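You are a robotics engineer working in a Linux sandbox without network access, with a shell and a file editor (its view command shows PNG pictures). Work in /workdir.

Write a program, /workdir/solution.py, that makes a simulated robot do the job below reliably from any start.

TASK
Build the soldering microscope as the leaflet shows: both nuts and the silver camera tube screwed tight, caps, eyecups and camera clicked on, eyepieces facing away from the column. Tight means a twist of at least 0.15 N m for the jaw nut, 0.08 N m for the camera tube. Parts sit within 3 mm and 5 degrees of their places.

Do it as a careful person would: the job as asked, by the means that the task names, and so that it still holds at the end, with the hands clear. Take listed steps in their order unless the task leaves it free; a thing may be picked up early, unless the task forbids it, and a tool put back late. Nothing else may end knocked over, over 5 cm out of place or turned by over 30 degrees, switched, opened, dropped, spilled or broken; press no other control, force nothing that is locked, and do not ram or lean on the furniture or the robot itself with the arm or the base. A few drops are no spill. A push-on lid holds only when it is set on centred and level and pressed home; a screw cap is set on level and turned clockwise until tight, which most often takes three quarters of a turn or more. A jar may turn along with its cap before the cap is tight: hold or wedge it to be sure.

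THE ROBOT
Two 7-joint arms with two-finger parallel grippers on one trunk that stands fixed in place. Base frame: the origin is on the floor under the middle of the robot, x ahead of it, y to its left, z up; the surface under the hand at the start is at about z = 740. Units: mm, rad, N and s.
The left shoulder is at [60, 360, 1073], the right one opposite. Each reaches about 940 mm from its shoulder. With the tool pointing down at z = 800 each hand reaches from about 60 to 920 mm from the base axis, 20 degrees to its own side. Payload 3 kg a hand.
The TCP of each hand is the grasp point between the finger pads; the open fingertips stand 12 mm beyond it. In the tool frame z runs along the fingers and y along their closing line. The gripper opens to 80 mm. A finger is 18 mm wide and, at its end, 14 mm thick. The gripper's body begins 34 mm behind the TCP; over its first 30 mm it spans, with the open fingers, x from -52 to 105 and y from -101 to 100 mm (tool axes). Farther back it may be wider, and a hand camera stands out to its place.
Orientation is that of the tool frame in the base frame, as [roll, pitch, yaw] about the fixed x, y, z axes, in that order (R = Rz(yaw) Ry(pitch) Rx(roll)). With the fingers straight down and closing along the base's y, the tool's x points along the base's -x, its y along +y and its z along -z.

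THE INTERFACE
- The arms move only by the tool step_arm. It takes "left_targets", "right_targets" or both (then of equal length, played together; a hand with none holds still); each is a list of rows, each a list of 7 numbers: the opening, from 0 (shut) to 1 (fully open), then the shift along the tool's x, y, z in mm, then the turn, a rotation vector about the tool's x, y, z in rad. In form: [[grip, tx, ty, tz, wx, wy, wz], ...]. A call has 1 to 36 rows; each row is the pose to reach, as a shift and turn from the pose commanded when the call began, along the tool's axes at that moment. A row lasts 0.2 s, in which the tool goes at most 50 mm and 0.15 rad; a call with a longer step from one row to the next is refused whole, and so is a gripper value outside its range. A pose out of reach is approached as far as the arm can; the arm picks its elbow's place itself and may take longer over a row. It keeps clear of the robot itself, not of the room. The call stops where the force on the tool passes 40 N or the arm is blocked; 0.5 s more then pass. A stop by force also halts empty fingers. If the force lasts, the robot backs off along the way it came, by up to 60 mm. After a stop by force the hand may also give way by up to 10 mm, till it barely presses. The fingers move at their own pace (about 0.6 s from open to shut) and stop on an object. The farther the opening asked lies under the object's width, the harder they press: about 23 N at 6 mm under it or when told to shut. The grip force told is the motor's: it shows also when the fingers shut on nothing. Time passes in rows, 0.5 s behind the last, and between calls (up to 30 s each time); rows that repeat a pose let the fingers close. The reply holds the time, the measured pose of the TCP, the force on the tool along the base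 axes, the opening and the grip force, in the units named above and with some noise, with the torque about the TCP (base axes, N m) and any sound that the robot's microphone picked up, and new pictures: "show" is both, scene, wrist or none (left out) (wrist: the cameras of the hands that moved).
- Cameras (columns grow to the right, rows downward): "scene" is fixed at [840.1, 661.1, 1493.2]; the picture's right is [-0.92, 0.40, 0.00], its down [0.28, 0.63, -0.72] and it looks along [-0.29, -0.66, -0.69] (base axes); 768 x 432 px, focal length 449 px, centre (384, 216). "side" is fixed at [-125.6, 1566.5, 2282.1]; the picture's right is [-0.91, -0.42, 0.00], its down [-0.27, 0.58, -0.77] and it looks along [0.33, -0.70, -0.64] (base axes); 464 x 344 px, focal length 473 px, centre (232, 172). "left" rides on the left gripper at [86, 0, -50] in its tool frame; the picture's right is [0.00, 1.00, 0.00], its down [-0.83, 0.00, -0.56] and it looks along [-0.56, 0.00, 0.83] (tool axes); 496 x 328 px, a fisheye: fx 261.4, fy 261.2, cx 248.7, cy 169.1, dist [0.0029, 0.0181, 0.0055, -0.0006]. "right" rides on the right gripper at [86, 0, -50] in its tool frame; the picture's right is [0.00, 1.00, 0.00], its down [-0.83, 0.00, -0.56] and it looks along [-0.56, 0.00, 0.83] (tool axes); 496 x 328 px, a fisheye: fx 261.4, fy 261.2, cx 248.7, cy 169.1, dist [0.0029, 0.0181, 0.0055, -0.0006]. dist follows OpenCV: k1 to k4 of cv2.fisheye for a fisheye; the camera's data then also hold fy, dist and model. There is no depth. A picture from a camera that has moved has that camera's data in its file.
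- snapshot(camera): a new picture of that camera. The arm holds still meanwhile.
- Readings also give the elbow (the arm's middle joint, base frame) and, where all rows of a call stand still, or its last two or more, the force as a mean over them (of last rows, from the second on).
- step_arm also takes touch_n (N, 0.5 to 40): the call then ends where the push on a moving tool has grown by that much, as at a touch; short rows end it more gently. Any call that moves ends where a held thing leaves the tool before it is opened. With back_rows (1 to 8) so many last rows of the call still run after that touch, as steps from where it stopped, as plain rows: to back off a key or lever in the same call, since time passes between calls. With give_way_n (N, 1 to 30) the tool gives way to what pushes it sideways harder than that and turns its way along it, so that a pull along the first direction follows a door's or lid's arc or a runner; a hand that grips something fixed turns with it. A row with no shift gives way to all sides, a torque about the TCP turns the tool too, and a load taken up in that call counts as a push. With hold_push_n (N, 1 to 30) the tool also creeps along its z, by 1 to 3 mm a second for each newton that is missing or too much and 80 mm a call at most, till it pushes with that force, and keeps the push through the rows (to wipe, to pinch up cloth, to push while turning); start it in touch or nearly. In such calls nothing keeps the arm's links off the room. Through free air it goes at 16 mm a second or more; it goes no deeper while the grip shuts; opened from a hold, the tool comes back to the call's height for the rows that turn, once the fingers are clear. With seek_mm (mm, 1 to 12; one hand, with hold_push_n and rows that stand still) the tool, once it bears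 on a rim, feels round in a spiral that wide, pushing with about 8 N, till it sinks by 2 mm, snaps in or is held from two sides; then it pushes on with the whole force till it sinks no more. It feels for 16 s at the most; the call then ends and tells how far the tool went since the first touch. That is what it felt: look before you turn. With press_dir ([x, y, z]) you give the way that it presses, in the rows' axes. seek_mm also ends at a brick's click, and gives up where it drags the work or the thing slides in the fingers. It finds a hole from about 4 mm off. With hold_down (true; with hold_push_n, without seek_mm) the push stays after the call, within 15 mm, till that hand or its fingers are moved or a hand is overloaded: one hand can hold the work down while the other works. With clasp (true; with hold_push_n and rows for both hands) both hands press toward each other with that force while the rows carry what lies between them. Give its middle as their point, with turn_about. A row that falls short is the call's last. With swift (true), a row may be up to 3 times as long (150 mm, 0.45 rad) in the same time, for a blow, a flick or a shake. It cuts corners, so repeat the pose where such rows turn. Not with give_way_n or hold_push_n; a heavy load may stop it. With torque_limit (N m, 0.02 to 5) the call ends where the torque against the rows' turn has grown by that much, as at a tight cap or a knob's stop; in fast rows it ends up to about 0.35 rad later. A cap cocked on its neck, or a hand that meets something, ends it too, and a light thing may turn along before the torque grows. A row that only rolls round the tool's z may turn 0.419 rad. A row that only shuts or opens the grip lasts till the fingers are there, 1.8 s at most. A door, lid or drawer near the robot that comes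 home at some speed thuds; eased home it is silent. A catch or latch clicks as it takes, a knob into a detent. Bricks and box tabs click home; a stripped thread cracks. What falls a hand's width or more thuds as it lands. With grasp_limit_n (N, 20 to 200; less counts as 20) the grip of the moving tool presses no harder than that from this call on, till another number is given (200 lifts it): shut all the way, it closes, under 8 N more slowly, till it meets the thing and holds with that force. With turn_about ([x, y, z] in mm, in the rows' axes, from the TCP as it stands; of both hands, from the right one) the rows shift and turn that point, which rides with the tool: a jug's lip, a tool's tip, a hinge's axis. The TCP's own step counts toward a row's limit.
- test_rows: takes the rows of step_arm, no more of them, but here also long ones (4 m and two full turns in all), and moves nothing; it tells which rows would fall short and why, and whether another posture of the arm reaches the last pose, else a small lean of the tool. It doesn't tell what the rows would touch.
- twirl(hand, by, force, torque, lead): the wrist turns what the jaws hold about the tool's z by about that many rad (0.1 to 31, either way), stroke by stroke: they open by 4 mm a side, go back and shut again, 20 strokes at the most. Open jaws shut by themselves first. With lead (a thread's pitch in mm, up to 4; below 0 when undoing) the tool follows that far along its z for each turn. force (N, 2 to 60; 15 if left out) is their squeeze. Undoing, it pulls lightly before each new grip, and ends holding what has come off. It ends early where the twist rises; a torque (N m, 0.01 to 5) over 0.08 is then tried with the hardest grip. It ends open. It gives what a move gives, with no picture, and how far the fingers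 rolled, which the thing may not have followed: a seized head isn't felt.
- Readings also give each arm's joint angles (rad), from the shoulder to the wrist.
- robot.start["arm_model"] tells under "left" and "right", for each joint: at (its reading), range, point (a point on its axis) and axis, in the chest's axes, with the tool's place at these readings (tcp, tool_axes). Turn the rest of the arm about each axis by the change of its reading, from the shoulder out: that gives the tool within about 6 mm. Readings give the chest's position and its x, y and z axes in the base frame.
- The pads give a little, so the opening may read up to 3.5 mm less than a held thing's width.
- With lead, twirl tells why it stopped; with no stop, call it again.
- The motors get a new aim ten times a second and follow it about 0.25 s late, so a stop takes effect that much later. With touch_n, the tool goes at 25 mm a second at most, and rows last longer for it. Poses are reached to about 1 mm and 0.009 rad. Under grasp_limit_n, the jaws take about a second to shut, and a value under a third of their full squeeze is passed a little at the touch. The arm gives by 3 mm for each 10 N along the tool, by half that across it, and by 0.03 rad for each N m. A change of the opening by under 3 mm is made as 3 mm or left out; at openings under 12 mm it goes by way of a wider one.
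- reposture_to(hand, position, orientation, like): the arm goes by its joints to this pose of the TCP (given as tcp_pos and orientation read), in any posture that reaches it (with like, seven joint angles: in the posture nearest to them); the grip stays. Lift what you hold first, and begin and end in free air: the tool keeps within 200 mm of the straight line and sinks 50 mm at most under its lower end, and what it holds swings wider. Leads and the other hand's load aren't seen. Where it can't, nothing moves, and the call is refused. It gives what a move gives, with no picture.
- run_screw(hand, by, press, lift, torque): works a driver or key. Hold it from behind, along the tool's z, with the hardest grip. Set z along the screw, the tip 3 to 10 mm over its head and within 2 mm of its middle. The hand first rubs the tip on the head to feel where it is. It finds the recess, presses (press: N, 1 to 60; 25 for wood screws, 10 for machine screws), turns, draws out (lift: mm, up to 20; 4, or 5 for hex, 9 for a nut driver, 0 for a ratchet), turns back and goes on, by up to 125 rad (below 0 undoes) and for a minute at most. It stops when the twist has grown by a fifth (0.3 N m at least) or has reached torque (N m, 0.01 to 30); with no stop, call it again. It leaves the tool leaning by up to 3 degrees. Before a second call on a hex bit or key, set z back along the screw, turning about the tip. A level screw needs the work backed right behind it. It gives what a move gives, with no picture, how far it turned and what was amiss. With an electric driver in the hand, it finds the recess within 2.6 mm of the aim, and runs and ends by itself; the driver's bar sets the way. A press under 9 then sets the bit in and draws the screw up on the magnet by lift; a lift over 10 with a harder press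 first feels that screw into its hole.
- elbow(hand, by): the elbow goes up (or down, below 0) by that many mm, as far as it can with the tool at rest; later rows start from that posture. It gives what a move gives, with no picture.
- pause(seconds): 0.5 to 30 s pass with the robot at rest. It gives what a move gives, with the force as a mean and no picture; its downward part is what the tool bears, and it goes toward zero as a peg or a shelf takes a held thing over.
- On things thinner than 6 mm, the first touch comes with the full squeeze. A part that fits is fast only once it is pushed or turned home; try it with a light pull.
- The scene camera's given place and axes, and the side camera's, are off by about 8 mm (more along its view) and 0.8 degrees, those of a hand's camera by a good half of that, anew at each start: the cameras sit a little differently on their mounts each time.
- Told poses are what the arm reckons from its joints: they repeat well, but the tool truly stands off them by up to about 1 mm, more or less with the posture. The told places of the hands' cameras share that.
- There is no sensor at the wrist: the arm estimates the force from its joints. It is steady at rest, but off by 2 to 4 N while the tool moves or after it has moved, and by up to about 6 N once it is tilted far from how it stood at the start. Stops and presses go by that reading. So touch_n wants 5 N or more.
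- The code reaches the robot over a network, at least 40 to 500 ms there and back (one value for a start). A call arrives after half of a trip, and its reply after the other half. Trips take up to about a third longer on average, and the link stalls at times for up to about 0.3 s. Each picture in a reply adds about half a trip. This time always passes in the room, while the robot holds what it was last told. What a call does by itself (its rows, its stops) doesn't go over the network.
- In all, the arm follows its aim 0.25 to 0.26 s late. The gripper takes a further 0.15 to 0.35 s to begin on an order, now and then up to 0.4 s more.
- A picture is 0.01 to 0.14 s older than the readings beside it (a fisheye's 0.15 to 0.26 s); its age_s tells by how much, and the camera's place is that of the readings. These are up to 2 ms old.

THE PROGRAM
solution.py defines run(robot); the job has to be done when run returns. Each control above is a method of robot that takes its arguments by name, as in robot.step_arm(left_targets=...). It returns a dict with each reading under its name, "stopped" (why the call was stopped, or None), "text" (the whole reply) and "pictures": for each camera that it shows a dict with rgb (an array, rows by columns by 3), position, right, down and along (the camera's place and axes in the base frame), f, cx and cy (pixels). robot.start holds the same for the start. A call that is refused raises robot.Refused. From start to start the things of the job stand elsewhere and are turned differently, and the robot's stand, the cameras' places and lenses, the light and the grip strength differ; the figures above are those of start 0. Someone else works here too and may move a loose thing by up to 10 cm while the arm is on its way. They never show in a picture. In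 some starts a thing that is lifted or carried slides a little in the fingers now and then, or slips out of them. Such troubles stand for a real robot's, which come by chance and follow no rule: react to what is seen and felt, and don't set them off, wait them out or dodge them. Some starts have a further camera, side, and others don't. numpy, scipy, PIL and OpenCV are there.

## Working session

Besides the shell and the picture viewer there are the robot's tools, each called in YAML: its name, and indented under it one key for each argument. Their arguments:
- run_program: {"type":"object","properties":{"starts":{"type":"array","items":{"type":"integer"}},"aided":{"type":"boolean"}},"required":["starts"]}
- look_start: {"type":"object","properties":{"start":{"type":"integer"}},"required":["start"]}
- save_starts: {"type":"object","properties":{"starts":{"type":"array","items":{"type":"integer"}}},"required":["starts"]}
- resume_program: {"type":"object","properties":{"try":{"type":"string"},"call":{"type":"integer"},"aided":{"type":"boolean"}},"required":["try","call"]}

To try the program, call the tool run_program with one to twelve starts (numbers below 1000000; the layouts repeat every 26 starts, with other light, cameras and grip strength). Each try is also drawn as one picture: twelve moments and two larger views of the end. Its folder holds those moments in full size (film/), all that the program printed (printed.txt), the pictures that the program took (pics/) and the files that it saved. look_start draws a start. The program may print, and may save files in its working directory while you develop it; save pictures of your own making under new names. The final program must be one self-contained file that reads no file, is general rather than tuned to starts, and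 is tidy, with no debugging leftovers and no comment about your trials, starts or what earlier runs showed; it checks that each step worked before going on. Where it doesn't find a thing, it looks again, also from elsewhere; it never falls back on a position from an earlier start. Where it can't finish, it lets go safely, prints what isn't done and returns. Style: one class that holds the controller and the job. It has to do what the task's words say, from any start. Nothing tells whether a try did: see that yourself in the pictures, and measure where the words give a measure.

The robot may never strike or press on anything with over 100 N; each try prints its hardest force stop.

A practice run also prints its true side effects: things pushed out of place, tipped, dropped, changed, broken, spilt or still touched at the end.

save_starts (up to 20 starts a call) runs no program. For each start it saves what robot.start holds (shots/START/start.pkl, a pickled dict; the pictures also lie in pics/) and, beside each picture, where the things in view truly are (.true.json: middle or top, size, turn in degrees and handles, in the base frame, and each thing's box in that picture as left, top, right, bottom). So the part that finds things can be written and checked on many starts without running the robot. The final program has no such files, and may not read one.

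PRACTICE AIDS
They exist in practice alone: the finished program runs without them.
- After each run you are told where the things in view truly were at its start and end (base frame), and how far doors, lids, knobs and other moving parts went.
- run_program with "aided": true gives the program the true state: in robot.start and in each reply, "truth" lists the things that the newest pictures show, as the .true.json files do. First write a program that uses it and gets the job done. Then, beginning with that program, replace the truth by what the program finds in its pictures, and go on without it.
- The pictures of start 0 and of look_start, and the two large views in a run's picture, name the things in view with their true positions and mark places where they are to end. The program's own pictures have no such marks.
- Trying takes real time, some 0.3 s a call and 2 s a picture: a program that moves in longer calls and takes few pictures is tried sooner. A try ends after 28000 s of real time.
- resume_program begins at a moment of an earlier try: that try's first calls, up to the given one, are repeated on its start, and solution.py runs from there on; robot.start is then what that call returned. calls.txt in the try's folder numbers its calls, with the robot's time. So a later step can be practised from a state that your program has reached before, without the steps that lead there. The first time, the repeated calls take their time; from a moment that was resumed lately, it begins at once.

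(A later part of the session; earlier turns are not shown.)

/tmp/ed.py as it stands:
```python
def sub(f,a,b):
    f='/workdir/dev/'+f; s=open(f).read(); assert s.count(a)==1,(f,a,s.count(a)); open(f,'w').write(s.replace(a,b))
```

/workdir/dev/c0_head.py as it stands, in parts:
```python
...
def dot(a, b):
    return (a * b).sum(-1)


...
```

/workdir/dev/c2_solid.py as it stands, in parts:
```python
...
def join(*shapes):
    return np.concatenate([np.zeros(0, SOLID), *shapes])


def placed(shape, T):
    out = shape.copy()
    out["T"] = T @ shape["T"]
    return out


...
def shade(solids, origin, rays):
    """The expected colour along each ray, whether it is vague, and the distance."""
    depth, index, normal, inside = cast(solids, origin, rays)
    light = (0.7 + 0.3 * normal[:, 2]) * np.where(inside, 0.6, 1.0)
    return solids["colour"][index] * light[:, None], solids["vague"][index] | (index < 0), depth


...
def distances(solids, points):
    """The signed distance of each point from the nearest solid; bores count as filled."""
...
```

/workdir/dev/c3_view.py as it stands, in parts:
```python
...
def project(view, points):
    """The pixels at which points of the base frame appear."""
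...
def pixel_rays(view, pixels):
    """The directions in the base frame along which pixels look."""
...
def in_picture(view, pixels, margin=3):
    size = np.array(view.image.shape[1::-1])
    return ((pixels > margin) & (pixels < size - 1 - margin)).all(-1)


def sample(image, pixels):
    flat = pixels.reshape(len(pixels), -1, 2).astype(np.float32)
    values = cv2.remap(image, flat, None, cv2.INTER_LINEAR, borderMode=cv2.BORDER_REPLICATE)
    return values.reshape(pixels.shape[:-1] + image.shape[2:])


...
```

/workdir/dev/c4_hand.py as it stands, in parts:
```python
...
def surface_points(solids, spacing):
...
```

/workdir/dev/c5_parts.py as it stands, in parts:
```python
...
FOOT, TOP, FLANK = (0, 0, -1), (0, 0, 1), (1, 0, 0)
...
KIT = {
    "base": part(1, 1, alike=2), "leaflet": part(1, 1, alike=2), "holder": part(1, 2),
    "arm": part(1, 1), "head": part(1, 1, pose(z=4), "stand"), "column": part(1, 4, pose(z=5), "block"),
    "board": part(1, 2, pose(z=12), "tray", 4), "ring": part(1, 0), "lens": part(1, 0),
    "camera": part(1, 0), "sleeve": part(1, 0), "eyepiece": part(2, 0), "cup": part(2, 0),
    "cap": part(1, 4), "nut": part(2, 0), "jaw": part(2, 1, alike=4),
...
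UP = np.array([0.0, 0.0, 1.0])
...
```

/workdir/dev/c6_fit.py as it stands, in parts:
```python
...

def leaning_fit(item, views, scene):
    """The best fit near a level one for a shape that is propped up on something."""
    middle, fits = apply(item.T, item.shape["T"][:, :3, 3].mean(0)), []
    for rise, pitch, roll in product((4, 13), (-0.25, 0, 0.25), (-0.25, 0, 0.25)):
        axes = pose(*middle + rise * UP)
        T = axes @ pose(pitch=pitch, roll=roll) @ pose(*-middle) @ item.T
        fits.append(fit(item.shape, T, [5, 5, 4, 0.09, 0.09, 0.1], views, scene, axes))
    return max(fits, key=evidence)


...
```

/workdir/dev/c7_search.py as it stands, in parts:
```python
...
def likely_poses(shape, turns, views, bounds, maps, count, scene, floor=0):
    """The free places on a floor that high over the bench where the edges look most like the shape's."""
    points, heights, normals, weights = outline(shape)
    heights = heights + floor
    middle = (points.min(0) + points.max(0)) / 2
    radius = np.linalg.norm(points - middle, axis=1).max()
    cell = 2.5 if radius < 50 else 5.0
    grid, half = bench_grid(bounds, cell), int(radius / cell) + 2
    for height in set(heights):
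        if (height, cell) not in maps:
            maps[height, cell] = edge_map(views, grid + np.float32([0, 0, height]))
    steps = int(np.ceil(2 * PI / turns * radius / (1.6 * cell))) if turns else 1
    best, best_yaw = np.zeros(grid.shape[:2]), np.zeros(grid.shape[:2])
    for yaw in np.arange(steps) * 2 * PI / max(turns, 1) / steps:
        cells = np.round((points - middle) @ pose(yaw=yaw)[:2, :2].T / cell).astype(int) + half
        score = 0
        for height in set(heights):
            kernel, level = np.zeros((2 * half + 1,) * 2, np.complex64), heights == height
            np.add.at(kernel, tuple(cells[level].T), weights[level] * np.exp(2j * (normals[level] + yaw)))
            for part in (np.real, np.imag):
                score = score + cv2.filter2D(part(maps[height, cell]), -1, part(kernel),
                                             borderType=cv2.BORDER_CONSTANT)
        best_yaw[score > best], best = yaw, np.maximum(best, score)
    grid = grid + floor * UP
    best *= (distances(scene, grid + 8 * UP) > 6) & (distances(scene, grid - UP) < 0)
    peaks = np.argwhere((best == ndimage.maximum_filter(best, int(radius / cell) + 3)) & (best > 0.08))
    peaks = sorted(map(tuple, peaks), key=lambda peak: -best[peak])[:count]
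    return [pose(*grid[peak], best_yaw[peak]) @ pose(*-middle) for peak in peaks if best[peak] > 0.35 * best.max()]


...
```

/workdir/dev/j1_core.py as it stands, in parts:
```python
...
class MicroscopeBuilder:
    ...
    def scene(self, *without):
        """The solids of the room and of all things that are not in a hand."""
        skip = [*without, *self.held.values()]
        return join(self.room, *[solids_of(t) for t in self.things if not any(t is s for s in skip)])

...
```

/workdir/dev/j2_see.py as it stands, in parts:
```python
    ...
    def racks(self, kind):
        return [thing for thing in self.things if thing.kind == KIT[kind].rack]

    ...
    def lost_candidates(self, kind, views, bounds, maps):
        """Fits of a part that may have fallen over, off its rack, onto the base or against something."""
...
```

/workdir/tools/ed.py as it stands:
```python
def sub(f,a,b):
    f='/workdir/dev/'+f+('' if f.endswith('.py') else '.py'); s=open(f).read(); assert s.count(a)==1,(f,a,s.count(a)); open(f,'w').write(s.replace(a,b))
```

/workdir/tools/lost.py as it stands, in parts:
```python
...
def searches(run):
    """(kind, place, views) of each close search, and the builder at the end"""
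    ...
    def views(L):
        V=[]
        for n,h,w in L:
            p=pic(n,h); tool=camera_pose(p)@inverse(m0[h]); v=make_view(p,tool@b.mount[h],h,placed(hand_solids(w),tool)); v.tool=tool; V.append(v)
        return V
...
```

View /tmp/o.png

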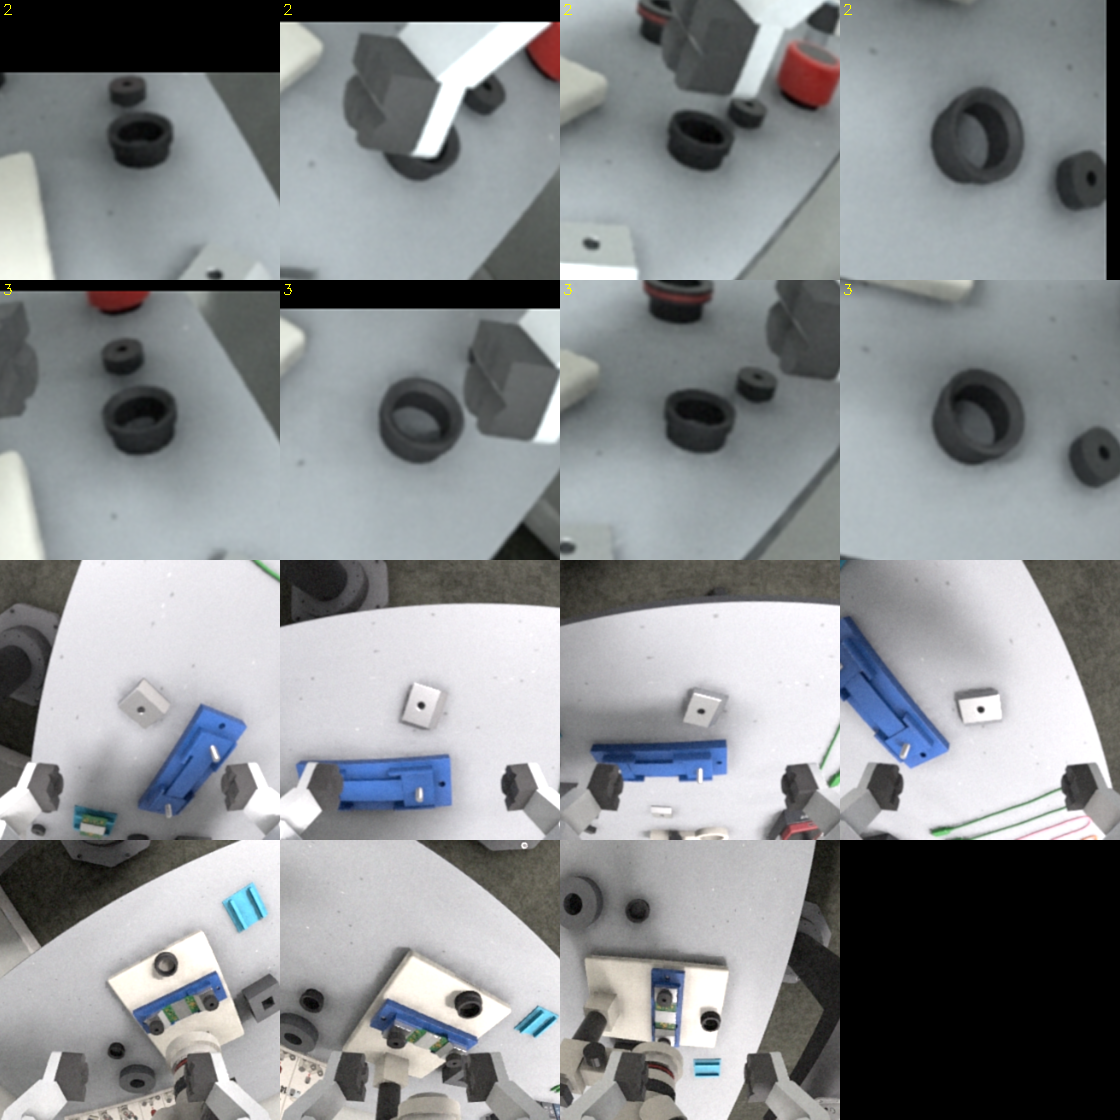

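```bash
cd /workdir && cat dev/c2_solid.py; ls runs | tail -40; ls runs/*/brief.txt | wc -l; grep -l "DROP" runs/*/trace.txt
```

```text
# ---------------------------------------------------------------- solids

SOLID = np.dtype([("T", float, (4, 4)), ("half", float, 3), ("round", bool), ("bore", float, 2),
                  ("round_bore", bool), ("colour", float, 3), ("vague", bool), ("drawn", bool)])

# Colours are relative to the bench top. Metal mirrors its surroundings, so its colour is vague.
COLOURS = {
    "bench": (1.0, 1.0, 1.0), "cream": (1.6, 1.52, 1.3), "white": (1.65, 1.6, 1.45),
    "black": (0.34, 0.33, 0.31), "foam": (0.52, 0.51, 0.49), "blue": (0.25, 0.45, 0.95),
    "cyan": (0.3, 0.95, 1.1), "green": (0.3, 0.7, 0.35), "red": (1.3, 0.25, 0.22),
    "glass": (0.42, 0.66, 0.85), "metal": (1.15, 1.15, 1.1), "unknown": (1.0, 1.0, 1.0),
}


def solid(colour, outer, z0, z1, at=None, bore=None, drawn=True):
    """A rod (outer is a radius) or a block (outer is two widths), perhaps with a bore."""
    s = np.zeros(1, SOLID)
    s["T"] = (np.eye(4) if at is None else at) @ pose(z=(z0 + z1) / 2)
    s["round"] = np.isscalar(outer)
    s["half"][0, :2] = outer if np.isscalar(outer) else np.divide(outer, 2)
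    s["half"][0, 2] = (z1 - z0) / 2
    if bore is not None:
        s["round_bore"] = np.isscalar(bore)
        s["bore"] = bore if np.isscalar(bore) else np.divide(bore, 2)
    s["colour"] = COLOURS[colour]
    s["vague"] = colour in ("metal", "unknown")
    s["drawn"] = drawn
    return s


def join(*shapes):
    return np.concatenate([np.zeros(0, SOLID), *shapes])


def placed(shape, T):
    out = shape.copy()
    out["T"] = T @ shape["T"]
    return out


def prism_span(o, d, half, is_round):
    """Where rays enter and leave endless upright prisms."""
    low, high = (-half - o) / d, (half - o) / d
    enter, leave = np.minimum(low, high).max(1), np.maximum(low, high).min(1)
    a, b = dot(d, d), dot(o, d)
    square = b * b - a * (dot(o, o) - half[:, 0] ** 2)
    root = np.where(square > 0, np.sqrt(abs(square)), -1e6)
    return np.where(is_round, (-b - root) / a, enter), np.where(is_round, (-b + root) / a, leave)


def cast(solids, origin, rays):
    """For each ray the distance, the solid, its surface normal and whether that is in a bore."""
    centre = solids["T"][:, :3, 3] - origin
    along = rays @ centre.T
    reach = dot(solids["half"], solids["half"])
    ray, which = np.nonzero((dot(centre, centre) - along ** 2 < reach) & (along > -np.sqrt(reach)))
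    R = solids["T"][which, :3, :3]
    half, bore = solids["half"][which], solids["bore"][which]
    o = -np.einsum("nji,nj->ni", R, centre[which])
    d = np.einsum("nji,nj->ni", R, rays[ray]) + 1e-9
    enter, leave = prism_span(o[:, :2], d[:, :2], half[:, :2], solids["round"][which])
    low, high = (-half[:, 2] - o[:, 2]) / d[:, 2], (half[:, 2] - o[:, 2]) / d[:, 2]
    on_end = np.minimum(low, high) > enter
    enter, leave = np.maximum(enter, np.minimum(low, high)), np.minimum(leave, np.maximum(low, high))
    bore_in, bore_out = prism_span(o[:, :2], d[:, :2], bore, solids["round_bore"][which])
    in_bore = (bore[:, 0] > 0) & (bore_in < enter) & (enter < bore_out)
    enter = np.where(in_bore, bore_out, enter)
    hits = np.flatnonzero((enter < leave) & (enter > 0))
    hits = hits[np.argsort(-enter[hits])]
    first = np.full(len(rays), -1)
    first[ray[hits]] = hits
    found, k = first >= 0, first[first >= 0]
    spot = o[k, :2] + d[k, :2] * enter[k, None]
    is_round = np.where(in_bore[k], solids["round_bore"][which[k]], solids["round"][which[k]])
    share = abs(spot) / np.where(in_bore[k, None], bore[k], half[k, :2])
    wall = np.where(is_round[:, None], unit(spot), np.sign(spot) * (share >= share[:, ::-1]))
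    local = np.c_[np.where(in_bore[k, None], -wall, wall), np.zeros(len(k))]
    ends = on_end[k] & ~in_bore[k]
    local[ends] = -np.sign(d[k][ends, 2:]) * [0, 0, 1]
    depth, index = np.full(len(rays), 1e5), np.full(len(rays), -1)
    normal, inside = np.zeros((len(rays), 3)), np.zeros(len(rays), bool)
    depth[found], index[found], inside[found] = enter[k], which[k], in_bore[k]
    normal[found] = np.einsum("nij,nj->ni", R[k], local)
    return depth, index, normal, inside


def shade(solids, origin, rays):
    """The expected colour along each ray, whether it is vague, and the distance."""
    depth, index, normal, inside = cast(solids, origin, rays)
    light = (0.7 + 0.3 * normal[:, 2]) * np.where(inside, 0.6, 1.0)
    return solids["colour"][index] * light[:, None], solids["vague"][index] | (index < 0), depth


def extents(solids):
    """How far each solid reaches from its middle along the base axes."""
    return np.einsum("nij,nj->ni", abs(solids["T"][:, :3, :3]), solids["half"])


def tops(solids):
    return solids["T"][:, 2, 3] + extents(solids)[:, 2]


def distances(solids, points):
    """The signed distance of each point from the nearest solid; bores count as filled."""
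    points = np.asarray(points, float)
    best = np.full(points.shape[:-1], 1e3)
    low, high = points.reshape(-1, 3).min(0), points.reshape(-1, 3).max(0)
    centre, extent = solids["T"][:, :3, 3], extents(solids)
    for s in solids[((centre - extent < high + 130) & (centre + extent > low - 130)).all(1)]:
        x, y, z = np.moveaxis(abs((points - s["T"][:3, 3]) @ s["T"][:3, :3]), -1, 0)
        z = z - s["half"][2]
        if s["round"]:
            x, y = np.hypot(x, y) - s["half"][0], -1e3
        else:
            x, y = x - s["half"][0], y - s["half"][1]
        outside = np.sqrt(np.maximum(x, 0) ** 2 + np.maximum(y, 0) ** 2 + np.maximum(z, 0) ** 2)
        best = np.minimum(best, outside + np.minimum(np.maximum(np.maximum(x, y), z), 0))
    return best


def rim_points(half, is_round, spacing):
    """Points on the outline of a cross-section, scaled to unit size, and their tangents."""
    if is_round:
        count = max(10, int(2 * PI * half[0] / spacing))
        a = np.arange(count) * 2 * PI / count
        return np.c_[np.cos(a), np.sin(a)], np.c_[-np.sin(a), np.cos(a)]
    points, tangents = [], []
    for k in (0, 1):
        run = spread(half[k], spacing)
        for side in (-1, 1):
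            points.append(np.roll(np.c_[run, np.full(len(run), side)], k, 1))
            tangents.append(np.tile(np.roll([1.0, 0.0], k), (len(run), 1)))
    return np.vstack(points), np.vstack(tangents)


def spread(half, spacing):
    count = int(np.clip(2 * half / spacing, 1, 30))
    return (np.arange(count) + 0.5) * 2 / count - 1


def edge_points(solids, eye, spacing):
    """Points on the edges and outlines of solids as seen from the eye, and their tangents."""
    points, tangents, source = [], [], []
    for k, s in enumerate(solids):
        if not s["drawn"]:
            continue
        seen_from = apply(inverse(s["T"]), eye)
        sections = [(s["half"][:2], s["round"])]
        if s["bore"][0] > 0:
            sections.append((s["bore"], s["round_bore"]))
        for is_bore, (half, is_round) in enumerate(sections):
            rim, along = rim_points(half, is_round, spacing)
            ends = (-1, 1) if s["half"][2] > 0.3 else (np.sign(seen_from[2]),)
            spots = [np.c_[rim, np.full(len(rim), end)] for end in ends]
            ways = [np.c_[along, np.zeros(len(rim))] for _ in ends]
            corners = [(-1, -1), (-1, 1), (1, -1), (1, 1)]
            if is_round:
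                off = np.arccos(min(1.0, half[0] / (np.hypot(*seen_from[:2]) + 1e-9)))
                a = np.arctan2(seen_from[1], seen_from[0]) + np.array([-off, off])
                corners = np.c_[np.cos(a), np.sin(a)]
            if not is_bore and s["half"][2] > 1.2:
                run = spread(s["half"][2], spacing)
                spots += [np.c_[np.tile(corner, (len(run), 1)), run] for corner in corners]
                ways += [np.tile([0.0, 0.0, 1.0], (len(run), 1)) for _ in corners]
            spots = np.vstack(spots)
            points.append(apply(s["T"], spots * np.r_[half, s["half"][2]]))
            tangents.append(np.vstack(ways) @ s["T"][:3, :3].T)
            source.append(np.c_[spots, np.full(len(spots), k), np.full(len(spots), is_bore)])
    return np.vstack(points), np.vstack(tangents), np.vstack(source)

026_start0
027_start0
028_start10
028_start11
028_start12
028_start13
028_start14
028_start16
028_start17
028_start18
029_start10
030_start10
031_start1
031_start13
031_start17
031_start20
031_start21
031_start23
031_start24
031_start25
031_start3
031_start36
032_start52
032_start54
032_start57
032_start59
033_start104
033_start105
033_start106
033_start107
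033_start108
033_start109
033_start110
033_start111
033_start112
033_start122
034_start104
034_start106
034_start107
034_start122
36
runs/032_start52/trace.txt
runs/032_start54/trace.txt
runs/032_start57/trace.txt
runs/032_start59/trace.txt
```

```bash
cd /workdir && export OMP_NUM_THREADS=1 OPENBLAS_NUM_THREADS=1 && cat > /tmp/f3.py <<'EOF'
exec(open('/workdir/tools/ed.py').read())
sub('c7_search','(distances(scene, grid - UP) < 0)','(distances(scene, grid - 5 * UP) < 0)')
sub('c6_fit','''def leaning_fit(''','''def colour_share(item, views, scene):
    """The share of the places where the item would change the views' colours at which it does."""
    solids, votes = placed(item.shape, item.T), [np.ones(4)]
    for view in views:
        corners, eye = project(view, surface_points(solids, 15)), view.T[:3, 3]
        runs = np.linspace(corners.min(0) - 25, corners.max(0) + 25, 40).T
        pixels = np.stack(np.meshgrid(*runs), -1).reshape(-1, 2)
        pixels, others = pixels[in_picture(view, pixels)], join(scene, view.blockers)
        if len(pixels) > 100:
            behind, unknown, far = shade(others, eye, pixel_rays(view, pixels))
            colour, vague, depth = shade(join(solids, others), eye, pixel_rays(view, pixels))
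            error, change = np.log((sample(view.image, pixels)[:, 0] + 1) / behind), np.log(colour / behind)
            around, telling = (depth == far) & ~unknown, (dot(change, change) > 0.3) & ~vague & ~unknown
            if around.any():
                error -= np.median(error[around], 0)
                votes.append((dot(error, change) > 0.5 * dot(change, change))[telling])
    return np.concatenate(votes).mean()


def leaning_fit(''')
EOF
python /tmp/f3.py; cat tools/core.py; for r in runs/032_*; do head -c 1500 $r/printed.txt; echo; done; ls /tmp/*.py | head -50
```

```text
import glob,pickle,json,sys,time,os
for f in sorted(glob.glob('/workdir/dev/c[0-8]_*.py')): exec(compile(open(f).read(),f,'exec'))
np.set_printoptions(precision=2,suppress=True,linewidth=170)
def overlay(view,solids,others,centre,half,s,edges=None,gain=1.0,all_=False,label=''):
    u=project(view,np.array(centre,float))
    M=np.array([[s,0,s*(half-u[0])],[0,s,s*(half-u[1])]])
    o=cv2.warpAffine(view.image[...,::-1],M,(int(2*half*s),)*2,flags=cv2.INTER_CUBIC)
    o=(255*np.clip(o*gain/np.percentile(view.image,97),0,1)**0.8).astype(np.uint8).copy()
    if solids is not None and len(solids):
        eye=view.T[:3,3]
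        if all_:
            P,_,_=edge_points(solids,eye,1.5); k=cast(join(solids,others,view.blockers),eye,unit(P-eye))[0]>np.linalg.norm(P-eye,axis=1)-1; uv=project(view,P[k])
        else: uv=visible_edges(view,solids,others).pixels
        for p in uv: cv2.circle(o,tuple(np.round(((p-u+half)*s)*16).astype(int).tolist()),10,(0,255,0),-1,cv2.LINE_AA,4)
    o=cv2.rotate(o,cv2.ROTATE_180)
    cv2.putText(o,label,(2,14),cv2.FONT_HERSHEY_SIMPLEX,0.5,(0,255,255),1)
    return o
def grid(ims,cols,out):
    ims=list(ims)
    while len(ims)%cols: ims.append(ims[0]*0)
    cv2.imwrite(out,np.vstack([np.hstack(ims[i:i+cols]) for i in range(0,len(ims),cols)]))
nut m1 #87 None [ 566 -293  740]; cup m1 #105 None [ 541 -163  740]; cap m1 #132 None [490 114 739]; jaw m0 #151 None [566 146 740]; camera FAILED the right hand stopped short: stopped in row 2 (right hand): the held thing left the tool; the commanded pose is now the measured one; lens m1 #179 None [ 523 -394  740]; ring m1 #199 None [ 623 -339  740]; board FAILED a board is not found; eyepiece m0 #327 None [ 406 -262  740]; sleeve m1 #353 (1, 0, 0) [343 -63 758]; tube m1 #375 None [ 418 -335  753]; arm FAILED the left hand stopped short: stopped in row 2 (left hand): the held thing left the tool; the commanded pose is now the measured one; column m0 #404 None [671 153 744]; head m1 #423 None [ 606 -260  741]; 
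calls 424 clock 894.3 cpu 205

nut m0 #101 None [544 160 740]; cup m0 #121 None [391 -85 740]; no plan cap; jaw m1 #140 None [444 360 740]; camera m0 #161 None [ 377 -227  740]; lens m0 #179 None [ 490 -212  740]; ring m1 #197 None [ 441 -454  740]; board m1 #219 (0, 0, -1) [424 222 742]; eyepiece m0 #247 (0, 0, 1) [ 726 -413  787]; sleeve m1 #280 (1, 0, 0) [687 112 759]; tube m0 #306 None [ 614 -475  753]; arm m1 #376 (0.1, 0.84, -0.53) [669 333 756]; column m1 #400 (1, 0, 0) [763 217 749]; head m0 #418 None [ 688 -197  744]; 
calls 419 clock 1078.8 cpu 241

nut m1 #96 None [364 196 740]; cup m1 #117 None [ 569 -181  740]; cap m0 #137 None [794  29 739]; jaw m1 #161 None [425 314 740]; camera m1 #180 None [ 608 -393  740]; lens m0 #203 None [ 385 -258  740]; ring m1 #221 None [ 476 -449  740]; board FAILED a board is not found; eyepiece m1 #324 None [ 653 -337  740]; sleeve FAILED a sleeve is not found; tube m1 #430 None [400  -6 753]; arm m0 #447 None [784 219 740]; column m1 #471 (1, 0, 0) [333  81 750]; head FAILED a head is not found; 
calls 576 clock 1453.0 cpu 387

nut m0 #83 None [684 215 740]; cup m1 #105 (0.98, 0, -0.2) [542 -54 755]; cap m0 #125 None [464 340 740]; jaw m0 #145 None [630 493 740]; camera m1 #166 None [ 630 -268  740]; lens FAILED a lens is not found; ring m0 #246 None [ 780 -332  740]; board m1 #266 (0, 0, -1) [535 198 740]; eyepiece m1 #294 (1, 0, 0) [ 642 -137  754]; sleeve m1 #312 None [ 621 -115  740]; tube FAILED the tube is not where it was; arm FAILED the left hand stopped short: stopped in row 2 (left hand): the held thing left the tool; the commanded pose is now the measured one; column m1 #367 (1, 0, 0) [612 189 753]; head m1 #385 (0, 0, -1) [790 -56 740]; 
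calls 387 clock 872.7 cpu 194

/tmp/a.py
/tmp/b1.py
/tmp/b2.py
/tmp/c1.py
/tmp/c6_old.py
/tmp/cupb.py
/tmp/d1.py
/tmp/d2.py
/tmp/e.py
/tmp/e1.py
/tmp/e2.py
/tmp/e3.py
/tmp/e4.py
/tmp/e5.py
/tmp/e6.py
/tmp/e7.py
/tmp/ed.py
/tmp/f1.py
/tmp/f2.py
/tmp/f3.py
/tmp/l1.py
/tmp/m.py
/tmp/p0.py
/tmp/p1.py
/tmp/p2.py
/tmp/p3.py
/tmp/p4.py
/tmp/p5.py
/tmp/p6.py
/tmp/r.py
/tmp/s1.py
/tmp/s2.py
/tmp/s3.py
/tmp/s4.py
/tmp/s5.py
/tmp/s6.py
/tmp/s7.py
/tmp/s8.py
/tmp/s9.py
/tmp/t.py
/tmp/t2.py
/tmp/v.py
/tmp/v1.py
```

```bash
cd /workdir && export OMP_NUM_THREADS=1 OPENBLAS_NUM_THREADS=1 && cat > /tmp/l2.py <<'EOF'
exec(open('/workdir/tools/lost.py').read())
run=sys.argv[1]; b,S,views=searches(run); seenk={}
T0=list(b.things)
for k,(kind,p,L) in enumerate(S):
    if kind not in b.lost or not L or (len(sys.argv)>2 and kind!=sys.argv[2]): continue
    seenk[kind]=seenk.get(kind,0)+1
    if seenk[kind]>3: continue
    same=[t for t in T0 if t.kind==kind]
    gone=[] if len(same)<KIT[kind].count else [same[-1]]
    b.things=[t for t in T0 if not any(t is g for g in gone)]
    V=views(L); bounds=np.array(b.bounds); bounds=np.clip(np.repeat(p[:2],2)+[-160,160,-160,160],bounds[[0,0,2,2]],bounds[[1,1,3,3]])
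    t0=time.time(); I=sorted(b.lost_candidates(kind,V,bounds,{}),key=lambda i:-i.rank)[:5]; t1=time.time()
    out=[]
    for i in I:
        true=gone and np.linalg.norm((i.T@i.way.rest)[:2,3]-gone[0].T[:2,3])<12
        out.append(f"{'*' if true else ''}{i.T[0,3]:.0f},{i.T[1,3]:.0f},{i.T[2,3]-740:.0f}{'' if not i.down else 'F' if i.down==FOOT else 'T' if i.down==TOP else 'd'}:{i.support:.2f}/{i.seen:.0f}/c{colour_share(i,i.views,b.scene(*b.racks(kind)) if i.way.rack else b.scene()):.2f}")
    print(run[-3:],kind,' '.join(out),f'{t1-t0:.0f}s {time.time()-t1:.1f}s',flush=True)
EOF
(python /tmp/l2.py 033_start109 cup; python /tmp/l2.py 032_start52; python /tmp/l2.py 032_start54) > /tmp/a.txt 2>&1 &
(python /tmp/l2.py 033_start106 cup; python /tmp/l2.py 032_start57; python /tmp/l2.py 032_start59) > /tmp/b.txt 2>&1; wait; cat /tmp/a.txt /tmp/b.txt | cut -c1-190
```

```text
Traceback (most recent call last):
  File "/tmp/l2.py", line 16, in <module>
    out.append(f"{'*' if true else ''}{i.T[0,3]:.0f},{i.T[1,3]:.0f},{i.T[2,3]-740:.0f}{'' if not i.down else 'F' if i.down==FOOT else 'T' if i.down==TOP else 'd'}:{i.support:.2f}/{i.seen:.0f
                                                                                                                                                                                              
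  File "/workdir/dev/c6_fit.py", line 139, in colour_share
    error, change = np.log((sample(view.image, pixels)[:, 0] + 1) / behind), np.log(colour / behind)
                           ~~~~~~~~~~~~~~~~~~~~~~~~~~~~~~~~~~~~~~~^~~~~~~~
ValueError: operands could not be broadcast together with shapes (1600,) (1600,3) 
Traceback (most recent call last):
  File "/tmp/l2.py", line 16, in <module>
    out.append(f"{'*' if true else ''}{i.T[0,3]:.0f},{i.T[1,3]:.0f},{i.T[2,3]-740:.0f}{'' if not i.down else 'F' if i.down==FOOT else 'T' if i.down==TOP else 'd'}:{i.support:.2f}/{i.seen:.0f
                                                                                                                                                                                              
  File "/workdir/dev/c6_fit.py", line 139, in colour_share
    error, change = np.log((sample(view.image, pixels)[:, 0] + 1) / behind), np.log(colour / behind)
                           ~~~~~~~~~~~~~~~~~~~~~~~~~~~~~~~~~~~~~~~^~~~~~~~
ValueError: operands could not be broadcast together with shapes (1600,) (1600,3) 
Traceback (most recent call last):
  File "/tmp/l2.py", line 16, in <module>
    out.append(f"{'*' if true else ''}{i.T[0,3]:.0f},{i.T[1,3]:.0f},{i.T[2,3]-740:.0f}{'' if not i.down else 'F' if i.down==FOOT else 'T' if i.down==TOP else 'd'}:{i.support:.2f}/{i.seen:.0f
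                                                                                                                                                                                              
  File "/workdir/dev/c6_fit.py", line 139, in colour_share
    error, change = np.log((sample(view.image, pixels)[:, 0] + 1) / behind), np.log(colour / behind)
                           ~~~~~~~~~~~~~~~~~~~~~~~~~~~~~~~~~~~~~~~^~~~~~~~
ValueError: operands could not be broadcast together with shapes (1600,) (1600,3) 
Traceback (most recent call last):
  File "/tmp/l2.py", line 16, in <module>
    out.append(f"{'*' if true else ''}{i.T[0,3]:.0f},{i.T[1,3]:.0f},{i.T[2,3]-740:.0f}{'' if not i.down else 'F' if i.down==FOOT else 'T' if i.down==TOP else 'd'}:{i.support:.2f}/{i.seen:.0f
                                                                                                                                                                                              
  File "/workdir/dev/c6_fit.py", line 139, in colour_share
    error, change = np.log((sample(view.image, pixels)[:, 0] + 1) / behind), np.log(colour / behind)
                           ~~~~~~~~~~~~~~~~~~~~~~~~~~~~~~~~~~~~~~~^~~~~~~~
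ValueError: operands could not be broadcast together with shapes (1600,) (1600,3) 
Traceback (most recent call last):
  File "/tmp/l2.py", line 16, in <module>
    out.append(f"{'*' if true else ''}{i.T[0,3]:.0f},{i.T[1,3]:.0f},{i.T[2,3]-740:.0f}{'' if not i.down else 'F' if i.down==FOOT else 'T' if i.down==TOP else 'd'}:{i.support:.2f}/{i.seen:.0f
                                                                                                                                                                                              
  File "/workdir/dev/c6_fit.py", line 139, in colour_share
    error, change = np.log((sample(view.image, pixels)[:, 0] + 1) / behind), np.log(colour / behind)
                           ~~~~~~~~~~~~~~~~~~~~~~~~~~~~~~~~~~~~~~~^~~~~~~~
ValueError: operands could not be broadcast together with shapes (1600,) (1600,3) 
Traceback (most recent call last):
  File "/tmp/l2.py", line 16, in <module>
    out.append(f"{'*' if true else ''}{i.T[0,3]:.0f},{i.T[1,3]:.0f},{i.T[2,3]-740:.0f}{'' if not i.down else 'F' if i.down==FOOT else 'T' if i.down==TOP else 'd'}:{i.support:.2f}/{i.seen:.0f
                                                                                                                                                                                              
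  File "/workdir/dev/c6_fit.py", line 139, in colour_share
    error, change = np.log((sample(view.image, pixels)[:, 0] + 1) / behind), np.log(colour / behind)
                           ~~~~~~~~~~~~~~~~~~~~~~~~~~~~~~~~~~~~~~~^~~~~~~~
ValueError: operands could not be broadcast together with shapes (1600,) (1600,3) 
```

```bash
cd /workdir && export OMP_NUM_THREADS=1 OPENBLAS_NUM_THREADS=1 && sed -i 's/sample(view.image, pixels)\[:, 0\] + 1/sample(view.image, pixels) + 1/' dev/c6_fit.py
(python /tmp/l2.py 033_start109 cup; python /tmp/l2.py 032_start52; python /tmp/l2.py 032_start54) > /tmp/a.txt 2>&1 &
(python /tmp/l2.py 033_start106 cup; python /tmp/l2.py 032_start57; python /tmp/l2.py 032_start59) > /tmp/b.txt 2>&1; wait; cat /tmp/a.txt /tmp/b.txt | cut -c1-150
```

```text
109 cup 447,-26,20T:0.79/203/c0.93 449,-26,18F:0.58/280/c0.89 577,-200,20T:0.41/156/c0.26 454,-131,-0d:0.32/131/c0.38 574,-203,20:0.22/198/c0.23 7s 0.
109 cup 447,-22,16F:0.64/222/c0.88 447,-26,19T:0.73/160/c0.93 447,-30,10d:0.58/169/c0.86 461,-132,-1d:0.29/149/c0.56 578,-200,19T:0.27/139/c0.33 7s 0.
109 cup 447,-25,20T:0.78/278/c0.95 449,-22,16F:0.59/355/c0.89 579,-199,10T:0.56/183/c0.39 571,-197,20:0.23/237/c0.26 452,-121,0T:0.28/172/c0.42 8s 0.3
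t52 jaw 537,316,15d:0.26/175/c1.00 544,280,15d:0.24/181/c1.00 555,292,20:0.17/231/c0.15 511,286,2d:0.24/126/c1.00 570,314,20:0.13/236/c0.15 10s 0.3s
t52 nut *565,-293,1:0.63/114/c0.95 *566,-293,5T:0.59/109/c0.95 543,-207,1:0.28/135/c0.99 543,-207,5T:0.31/128/c1.00 *565,-296,-1d:0.31/105/c0.95 4s 0.
t52 cup *540,-164,0:0.70/492/c0.88 *542,-165,6T:0.38/471/c0.88 489,-130,-1d:0.25/303/c0.38 476,-187,18T:0.19/370/c0.37 596,-125,-0d:0.21/275/c0.20 10s
t52 cap *490,113,-0:0.66/157/c0.95 *490,113,-0T:0.66/156/c0.95 484,113,-0d:0.28/160/c0.88 507,221,20:0.20/84/c0.03 519,214,19d:0.21/86/c0.03 3s 0.2s
t52 cap *490,113,-0:0.64/183/c0.95 *490,113,-0T:0.67/191/c0.95 *489,120,1d:0.34/205/c0.86 544,235,20d:0.17/139/c0.21 518,233,20:0.12/155/c0.02 3s 0.2s
t52 jaw *566,145,0:0.46/185/c0.79 *561,145,0T:0.35/144/c1.00 521,225,19T:0.23/207/c1.00 543,211,-4d:0.30/125/c1.00 540,215,19d:0.23/200/c0.50 11s 0.3s
t52 lens *522,-395,-0:0.56/470/c0.95 *522,-395,18T:0.39/460/c0.86 524,-395,-2d:0.15/545/c0.92 672,-348,0:0.20/109/c0.08 397,-353,-0d:0.10/379/c0.19 7s
t52 ring *622,-340,0:0.59/437/c0.87 *625,-339,1T:0.19/570/c0.74 678,-210,1T:0.18/185/c0.43 620,-338,-1d:0.11/319/c0.32 489,-204,-0T:0.07/401/c0.11 8s 
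t52 board 440,180,9F:0.60/415/c0.70 492,84,9F:0.25/204/c0.44 543,259,20F:0.20/300/c0.01 453,131,1F:0.14/312/c0.40 408,189,1F:0.12/340/c0.25 12s 0.3s
t52 board 440,179,9F:0.60/418/c0.78 544,258,21F:0.21/314/c0.03 490,88,14F:0.24/190/c0.32 523,231,18F:0.12/244/c0.01 402,197,0F:0.10/199/c0.01 11s 0.3s
t52 board 457,-186,18F:0.12/226/c0.12 491,-104,19F:0.09/311/c0.25 511,-179,0F:0.14/103/c0.39 499,-144,-0F:0.10/173/c0.25 387,-76,-0F:0.10/123/c0.20 6s
t52 eyepiece *405,-263,0:0.67/358/c0.89 *405,-263,16T:0.30/331/c0.85 417,-258,0d:0.15/311/c0.69 397,-318,0d:0.12/299/c0.10 506,-382,1T:0.15/203/c0.38 
t52 sleeve *376,-56,0d:0.51/382/c0.71 553,-127,10d:0.33/235/c0.14 502,-137,-0d:0.29/182/c0.21 442,-59,-2d:0.18/347/c0.01 535,-137,20d:0.19/220/c0.14 8
t52 sleeve 376,-55,0d:0.55/368/c0.83 505,-139,7d:0.36/236/c0.18 438,-70,-2d:0.13/320/c0.05 473,-19,21d:0.10/232/c0.00 484,-139,0:0.09/224/c0.11 5s 0.2
t52 tube *428,-322,1:0.43/186/c0.75 522,-176,0F:0.17/230/c0.57 466,-196,20:0.15/201/c0.42 467,-216,0F:0.12/309/c0.41 469,-178,20:0.13/203/c0.40 6s 0.3
t52 column *671,152,-0:0.44/383/c0.76 570,48,13d:0.34/289/c1.00 591,48,12d:0.32/282/c1.00 580,267,21d:0.19/280/c1.00 574,262,-1d:0.17/188/c1.00 7s 0.3
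t52 head 605,-259,22d:0.17/1095/c0.66 557,-263,-0F:0.07/1067/c0.28 574,-263,18F:0.07/1171/c0.28 593,-247,20d:0.06/1037/c0.51 718,-222,0d:0.08/684/c0.1
t54 jaw 422,373,-1:0.64/225/c0.81 418,375,-1T:0.51/144/c1.00 493,303,20d:0.32/178/c1.00 496,244,21T:0.22/190/c1.00 501,337,20:0.17/265/c0.31 9s 0.3s
t54 jaw 422,373,-1:0.74/143/c0.52 426,372,-1T:0.51/108/c1.00 527,264,21d:0.25/300/c0.25 519,290,17d:0.27/250/c0.23 513,244,20:0.19/293/c0.11 10s 0.2s
t54 jaw 440,66,-8d:0.47/181/c1.00 408,158,11T:0.26/226/c1.00 485,196,-1d:0.30/104/c1.00 411,141,-0:0.17/242/c0.11 439,44,3d:0.21/180/c1.00 10s 0.2s
t54 nut *543,160,-1:0.79/167/c0.95 *544,160,3T:0.72/163/c0.95 *537,165,-1d:0.45/156/c0.96 587,309,0d:0.29/43/c0.63 483,237,19d:0.14/193/c0.02 4s 0.2s
t54 cup *391,-84,-0:0.67/505/c0.89 *391,-84,2T:0.34/487/c0.93 469,-88,20d:0.14/330/c0.15 467,-89,-2d:0.17/235/c0.31 513,-86,20d:0.13/224/c0.07 6s 0.2s
t54 camera *376,-226,-0:0.69/484/c0.78 *376,-227,5T:0.46/461/c0.76 379,-226,-2d:0.16/469/c0.65 377,-228,-0d:0.12/414/c0.71 387,-94,23T:0.10/282/c0.11 
t54 lens *489,-211,-0:0.60/464/c0.92 *490,-211,17T:0.39/427/c0.83 593,-86,-0d:0.17/192/c0.23 552,-89,-0d:0.14/264/c0.24 480,-100,2d:0.10/525/c0.29 7s 
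t54 ring *441,-453,-0:0.58/636/c0.77 *442,-451,0T:0.20/766/c0.67 440,-455,1d:0.09/436/c0.26 557,-295,21d:0.08/288/c0.05 522,-323,-1T:0.05/601/c0.15 6s
t54 board *423,223,8F:0.61/391/c0.84 489,335,17F:0.16/283/c0.04 496,262,19F:0.12/271/c0.04 407,149,-1F:0.11/115/c0.01 466,353,-0F:0.13/59/c0.33 7s 0.3
t54 eyepiece *726,-413,-1T:0.57/282/c0.84 811,-472,16T:0.26/177/c0.15 *726,-413,1:0.18/318/c0.21 804,-380,18d:0.25/132/c0.05 803,-469,21d:0.18/221/c0.
t54 eyepiece *726,-412,-1T:0.53/300/c0.87 *726,-412,0:0.21/369/c0.21 812,-450,21d:0.21/168/c0.28 737,-414,-1d:0.15/307/c0.41 582,-453,-3d:0.24/107/c0.
t54 sleeve 668,142,0d:0.59/215/c0.98 529,113,-4d:0.22/291/c0.00 503,257,17d:0.18/248/c0.04 547,250,-0:0.13/284/c0.12 462,241,0d:0.11/151/c0.06 7s 0.2s
t54 sleeve *667,142,0d:0.55/255/c0.97 540,109,-5d:0.24/244/c0.00 584,120,-5d:0.22/274/c0.01 522,264,20d:0.20/151/c0.13 538,267,-0d:0.18/146/c0.22 8s 0
t54 tube *599,-466,-0:0.53/181/c0.74 538,-334,19F:0.15/278/c0.27 431,-414,-1F:0.14/146/c0.27 686,-399,0F:0.18/79/c0.28 541,-332,20:0.12/152/c0.09 5s 0
t54 tube *599,-466,-0:0.59/139/c0.77 564,-452,0F:0.12/283/c0.24 470,-476,1F:0.12/173/c0.04 536,-328,20:0.13/108/c0.34 697,-406,0F:0.13/110/c0.21 3s 0.
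t54 arm *605,348,1d:0.51/1890/c0.86 579,265,-0d:0.11/1365/c0.32 657,364,0:0.09/1665/c0.51 449,324,20:0.09/1153/c0.37 604,343,0d:0.07/1663/c0.25 17s 0.
t54 arm *605,348,1d:0.48/1714/c0.80 657,368,0:0.09/1576/c0.47 578,264,-0d:0.11/1298/c0.32 466,376,20:0.07/1725/c0.19 505,317,19d:0.08/1468/c0.23 18s 0
t54 column 810,305,-0d:0.67/219/c1.00 554,104,27d:0.36/281/c1.00 603,104,1d:0.14/201/c1.00 573,348,20d:0.16/127/c1.00 616,307,-0d:0.13/137/c1.00 5s 0.
t54 column *810,306,-1d:0.63/97/c1.00 673,456,1F:0.15/102/c1.00 679,413,-1F:0.13/100/c1.00 716,297,0F:0.09/111/c1.00 714,363,-1F:0.06/79/c1.00 2s 0.1s
t54 head *687,-196,-1:0.44/1301/c0.84 659,-147,2F:0.12/1240/c0.35 642,-222,1F:0.08/1256/c0.27 697,-269,2F:0.08/1090/c0.16 798,-305,21d:0.09/658/c0.14 
106 cup 392,-85,7T:0.49/158/c0.53 489,-86,-0d:0.32/130/c0.37 607,-81,-0d:0.25/103/c0.13 437,-27,-1d:0.18/139/c0.01 537,-89,-1d:0.19/116/c0.23 8s 0.2s
106 cup 392,-84,7T:0.43/184/c0.53 395,-89,6F:0.30/272/c0.50 473,-84,6d:0.36/168/c0.44 386,-93,20:0.11/303/c0.30 627,-83,-1d:0.22/86/c0.20 9s 0.2s
106 cup 393,-84,8T:0.45/274/c0.40 389,-89,20:0.17/449/c0.26 515,41,27d:0.29/151/c0.12 470,-82,-1d:0.16/210/c0.22 441,-56,-0d:0.14/228/c0.01 9s 0.3s
t57 jaw 420,334,-0:0.62/222/c0.86 422,338,-0T:0.53/162/c1.00 493,286,18T:0.25/193/c1.00 454,324,-1d:0.24/203/c1.00 493,275,18T:0.24/191/c1.00 10s 0.3s
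t57 jaw 528,280,11d:0.42/120/c1.00 523,302,2d:0.32/102/c1.00 502,234,20:0.26/107/c0.29 534,248,-1d:0.25/136/c0.27 511,234,20T:0.27/111/c1.00 9s 0.2s
t57 nut *364,195,-0:0.81/164/c0.96 *364,195,4T:0.77/161/c0.96 *361,199,-1d:0.50/151/c0.96 491,221,20:0.17/123/c0.07 499,322,19T:0.18/103/c0.04 3s 0.2s
t57 cup *570,-181,-0:0.65/439/c0.90 *571,-181,2T:0.37/451/c0.92 511,-134,8d:0.19/369/c0.24 463,-132,-1d:0.17/276/c0.38 600,-128,20d:0.16/302/c0.09 10s
t57 cap *795,29,-0:0.76/126/c0.97 *795,29,-0T:0.76/125/c0.97 *790,36,-2d:0.43/135/c0.93 641,69,-0d:0.28/66/c0.67 664,25,20:0.14/171/c0.10 3s 0.2s
t57 jaw *426,314,-0:0.67/227/c0.91 *429,318,-0T:0.54/167/c1.00 464,297,7d:0.35/267/c1.00 458,283,3d:0.28/247/c1.00 490,294,18d:0.22/292/c1.00 10s 0.3s
t57 camera *609,-393,0:0.57/467/c0.82 *609,-393,6T:0.37/468/c0.80 610,-394,1d:0.14/407/c0.62 662,-304,1d:0.16/269/c0.46 607,-393,1d:0.13/378/c0.71 7s 
t57 lens *386,-258,-0:0.57/462/c0.93 *386,-257,17T:0.41/443/c0.83 387,-256,-4d:0.17/538/c0.89 520,-140,-0d:0.13/153/c0.19 486,-128,0d:0.13/145/c0.20 6
t57 ring *477,-449,0:0.55/600/c0.79 *477,-449,-1T:0.25/743/c0.71 468,-445,-3d:0.10/433/c0.30 534,-435,19T:0.06/792/c0.18 571,-394,-2d:0.09/294/c0.05 6
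t57 board 444,73,12F:0.66/228/c0.71 450,32,20F:0.26/411/c0.32 445,91,20F:0.13/354/c0.09 493,76,-1F:0.17/128/c0.25 539,66,1F:0.12/163/c0.55 10s 0.3s
t57 board 444,73,13F:0.59/247/c0.60 432,92,18F:0.26/412/c0.12 450,32,20F:0.19/496/c0.27 413,171,-1F:0.27/105/c0.03 439,175,0F:0.12/146/c0.04 12s 0.3s
t57 board 444,73,13F:0.65/230/c0.69 450,32,20F:0.27/413/c0.33 434,89,20F:0.14/379/c0.11 493,77,-1F:0.14/112/c0.23 540,66,-0F:0.11/149/c0.57 9s 0.3s
t57 eyepiece *654,-337,-0:0.63/349/c0.79 *654,-336,14T:0.31/327/c0.84 666,-331,1d:0.15/297/c0.59 579,-208,-0T:0.16/171/c0.14 551,-429,19d:0.12/270/c0.
t57 sleeve 495,190,11d:0.64/342/c0.97 495,218,19d:0.25/353/c0.64 617,72,-3d:0.26/106/c0.47 489,281,20d:0.13/239/c0.02 496,161,0:0.09/341/c0.60 8s 0.3s
t57 sleeve 411,-29,-5d:0.22/293/c0.01 539,-139,-3d:0.27/174/c0.12 520,-141,-0:0.12/205/c0.08 475,-109,21d:0.09/378/c0.06 395,-27,20d:0.08/391/c0.06 6s
t57 sleeve 476,-137,-3d:0.17/311/c0.30 413,-47,-3d:0.19/173/c0.02 539,-135,-3d:0.14/272/c0.24 624,-205,-0:0.09/195/c0.06 484,-118,18d:0.07/386/c0.10 5
t57 tube *393,-21,0:0.46/178/c0.95 425,100,20:0.16/227/c0.14 444,51,-0:0.24/98/c0.21 428,62,-0F:0.14/257/c0.09 431,42,20F:0.13/286/c0.30 6s 0.3s
t57 tube *393,-20,-0:0.45/167/c0.94 442,47,-0F:0.27/124/c0.24 400,106,20:0.21/89/c0.80 530,-157,0F:0.16/120/c0.49 422,71,1F:0.15/135/c0.13 8s 0.3s
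t57 arm *785,220,0:0.55/1029/c0.79 *784,286,14d:0.24/1032/c0.53 743,432,0:0.34/434/c0.59 784,134,-2d:0.07/865/c0.20 796,239,0d:0.07/896/c0.30 14s 0.2s
t57 column *435,96,1d:0.52/217/c1.00 420,-19,-2d:0.39/176/c1.00 558,66,45d:0.30/298/c1.00 527,60,-0d:0.26/161/c1.00 520,225,20d:0.18/231/c1.00 8s 0.3s
t57 column *433,97,2d:0.59/180/c1.00 532,57,34d:0.34/233/c1.00 419,-19,-1d:0.40/148/c1.00 470,188,-1d:0.17/144/c1.00 436,56,-0F:0.17/129/c1.00 7s 0.2s
t57 head 747,-353,10d:0.55/702/c0.78 709,-365,9d:0.35/787/c0.43 723,-353,2d:0.32/741/c0.53 731,-360,1d:0.10/615/c0.36 703,-259,1F:0.08/887/c0.04 32s 0
t57 head 747,-353,10d:0.54/833/c0.79 707,-364,10d:0.30/919/c0.42 724,-349,1d:0.17/923/c0.52 767,-409,-0F:0.11/874/c0.33 776,-366,19d:0.11/750/c0.41 25
t57 head 747,-353,10d:0.53/833/c0.79 716,-364,6d:0.31/872/c0.43 728,-358,1d:0.32/809/c0.65 724,-348,0d:0.16/912/c0.51 769,-406,0F:0.12/882/c0.30 29s 0
t59 jaw *630,493,-1:0.68/204/c0.84 *633,496,-1T:0.59/125/c1.00 598,400,27T:0.23/193/c1.00 768,412,1T:0.28/88/c1.00 743,381,-0:0.18/146/c1.00 7s 0.2s
t59 nut *684,216,-1:0.78/133/c0.97 *684,215,2T:0.73/123/c0.96 *678,220,-1d:0.47/117/c0.96 734,362,1d:0.21/81/c0.43 671,311,21d:0.18/105/c0.08 3s 0.3s
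t59 cup *550,-51,-2d:0.59/260/c0.85 509,-132,12T:0.31/312/c0.43 609,-29,21d:0.19/337/c0.14 644,-31,20d:0.20/287/c0.13 556,-49,-0:0.14/464/c0.48 11s 0.
t59 cap *464,341,-1:0.72/171/c0.97 *464,341,-1T:0.70/146/c0.98 *458,346,-4d:0.39/184/c0.93 557,223,-0d:0.21/101/c0.24 594,390,20:0.18/68/c0.02 3s 0.2s
t59 jaw *630,493,-1:0.68/205/c0.88 *632,497,-2T:0.59/125/c1.00 606,390,20:0.21/208/c0.31 633,359,20:0.22/145/c0.31 604,394,19T:0.20/175/c1.00 7s 0.3s
t59 camera *630,-267,-0:0.60/516/c0.74 *630,-267,5T:0.35/502/c0.73 685,-284,-0d:0.16/456/c0.79 684,-281,-1T:0.16/416/c0.68 681,-283,0:0.12/477/c0.67 7
t59 lens 521,-161,-0:0.13/164/c0.22 653,-153,20d:0.09/339/c0.32 654,-155,0d:0.07/403/c0.27 759,-145,0:0.11/102/c0.24 752,-361,1d:0.07/202/c0.05 4s 0.3
t59 lens 768,454,10T:0.57/133/c0.18 763,459,-6F:0.54/128/c0.18 849,559,6d:0.31/71/c0.91 807,567,2d:0.22/78/c0.72 883,565,0d:0.25/53/c0.98 5s 0.1s
t59 lens 770,454,12T:0.79/69/c0.30 770,451,-0:0.61/61/c0.29 775,448,0d:0.48/60/c0.26 806,565,0:0.39/32/c0.71 806,562,0d:0.38/39/c0.80 3s 0.1s
t59 ring *780,-331,-0:0.53/443/c0.78 *781,-331,-2T:0.23/593/c0.68 921,-372,18d:0.28/143/c0.39 911,-261,0d:0.15/125/c0.33 897,-381,1d:0.12/141/c0.40 9s
t59 board *534,200,-1F:0.77/118/c0.94 523,159,-5F:0.57/83/c0.87 457,331,21F:0.25/228/c0.23 655,325,19F:0.18/203/c0.03 530,187,-1F:0.21/105/c0.41 11s 0
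t59 eyepiece *665,-141,-1d:0.63/189/c0.93 678,-147,-2d:0.31/197/c0.71 563,-101,-1T:0.14/270/c0.73 528,-174,-1d:0.14/204/c0.31 515,-136,20T:0.12/286/c0
t59 eyepiece *665,-141,-1d:0.60/234/c0.94 682,-144,-3d:0.27/234/c0.81 568,-105,1T:0.15/262/c0.88 674,-146,-2T:0.15/245/c0.81 571,-97,1d:0.14/265/c0.85
t59 sleeve *622,-114,-0:0.62/360/c0.90 520,-161,-4d:0.20/251/c0.39 599,-39,-3d:0.16/239/c0.41 730,-45,-4d:0.18/159/c0.33 600,-20,20d:0.06/285/c0.14 4s
t59 column 598,354,28d:0.36/277/c1.00 656,154,28d:0.32/284/c1.00 534,91,24d:0.31/214/c1.00 659,159,0d:0.23/151/c1.00 618,321,0d:0.16/217/c1.00 8s 0.3s
t59 column 528,207,12d:0.39/237/c1.00 636,325,-9d:0.40/122/c1.00 677,353,20d:0.23/232/c1.00 617,406,20d:0.16/288/c1.00 595,428,-0F:0.18/131/c1.00 8s 0
t59 column 525,183,2d:0.45/211/c1.00 651,148,21d:0.24/319/c1.00 639,161,-1d:0.31/187/c1.00 532,73,-1d:0.24/137/c1.00 534,65,22d:0.19/207/c1.00 8s 0.3s
t59 head *779,-53,-1F:0.47/761/c0.74 716,-44,0F:0.12/735/c0.37 837,-64,-0F:0.11/617/c0.41 723,29,19d:0.11/604/c0.40 786,23,18d:0.10/661/c0.27 22s 0.2s
```

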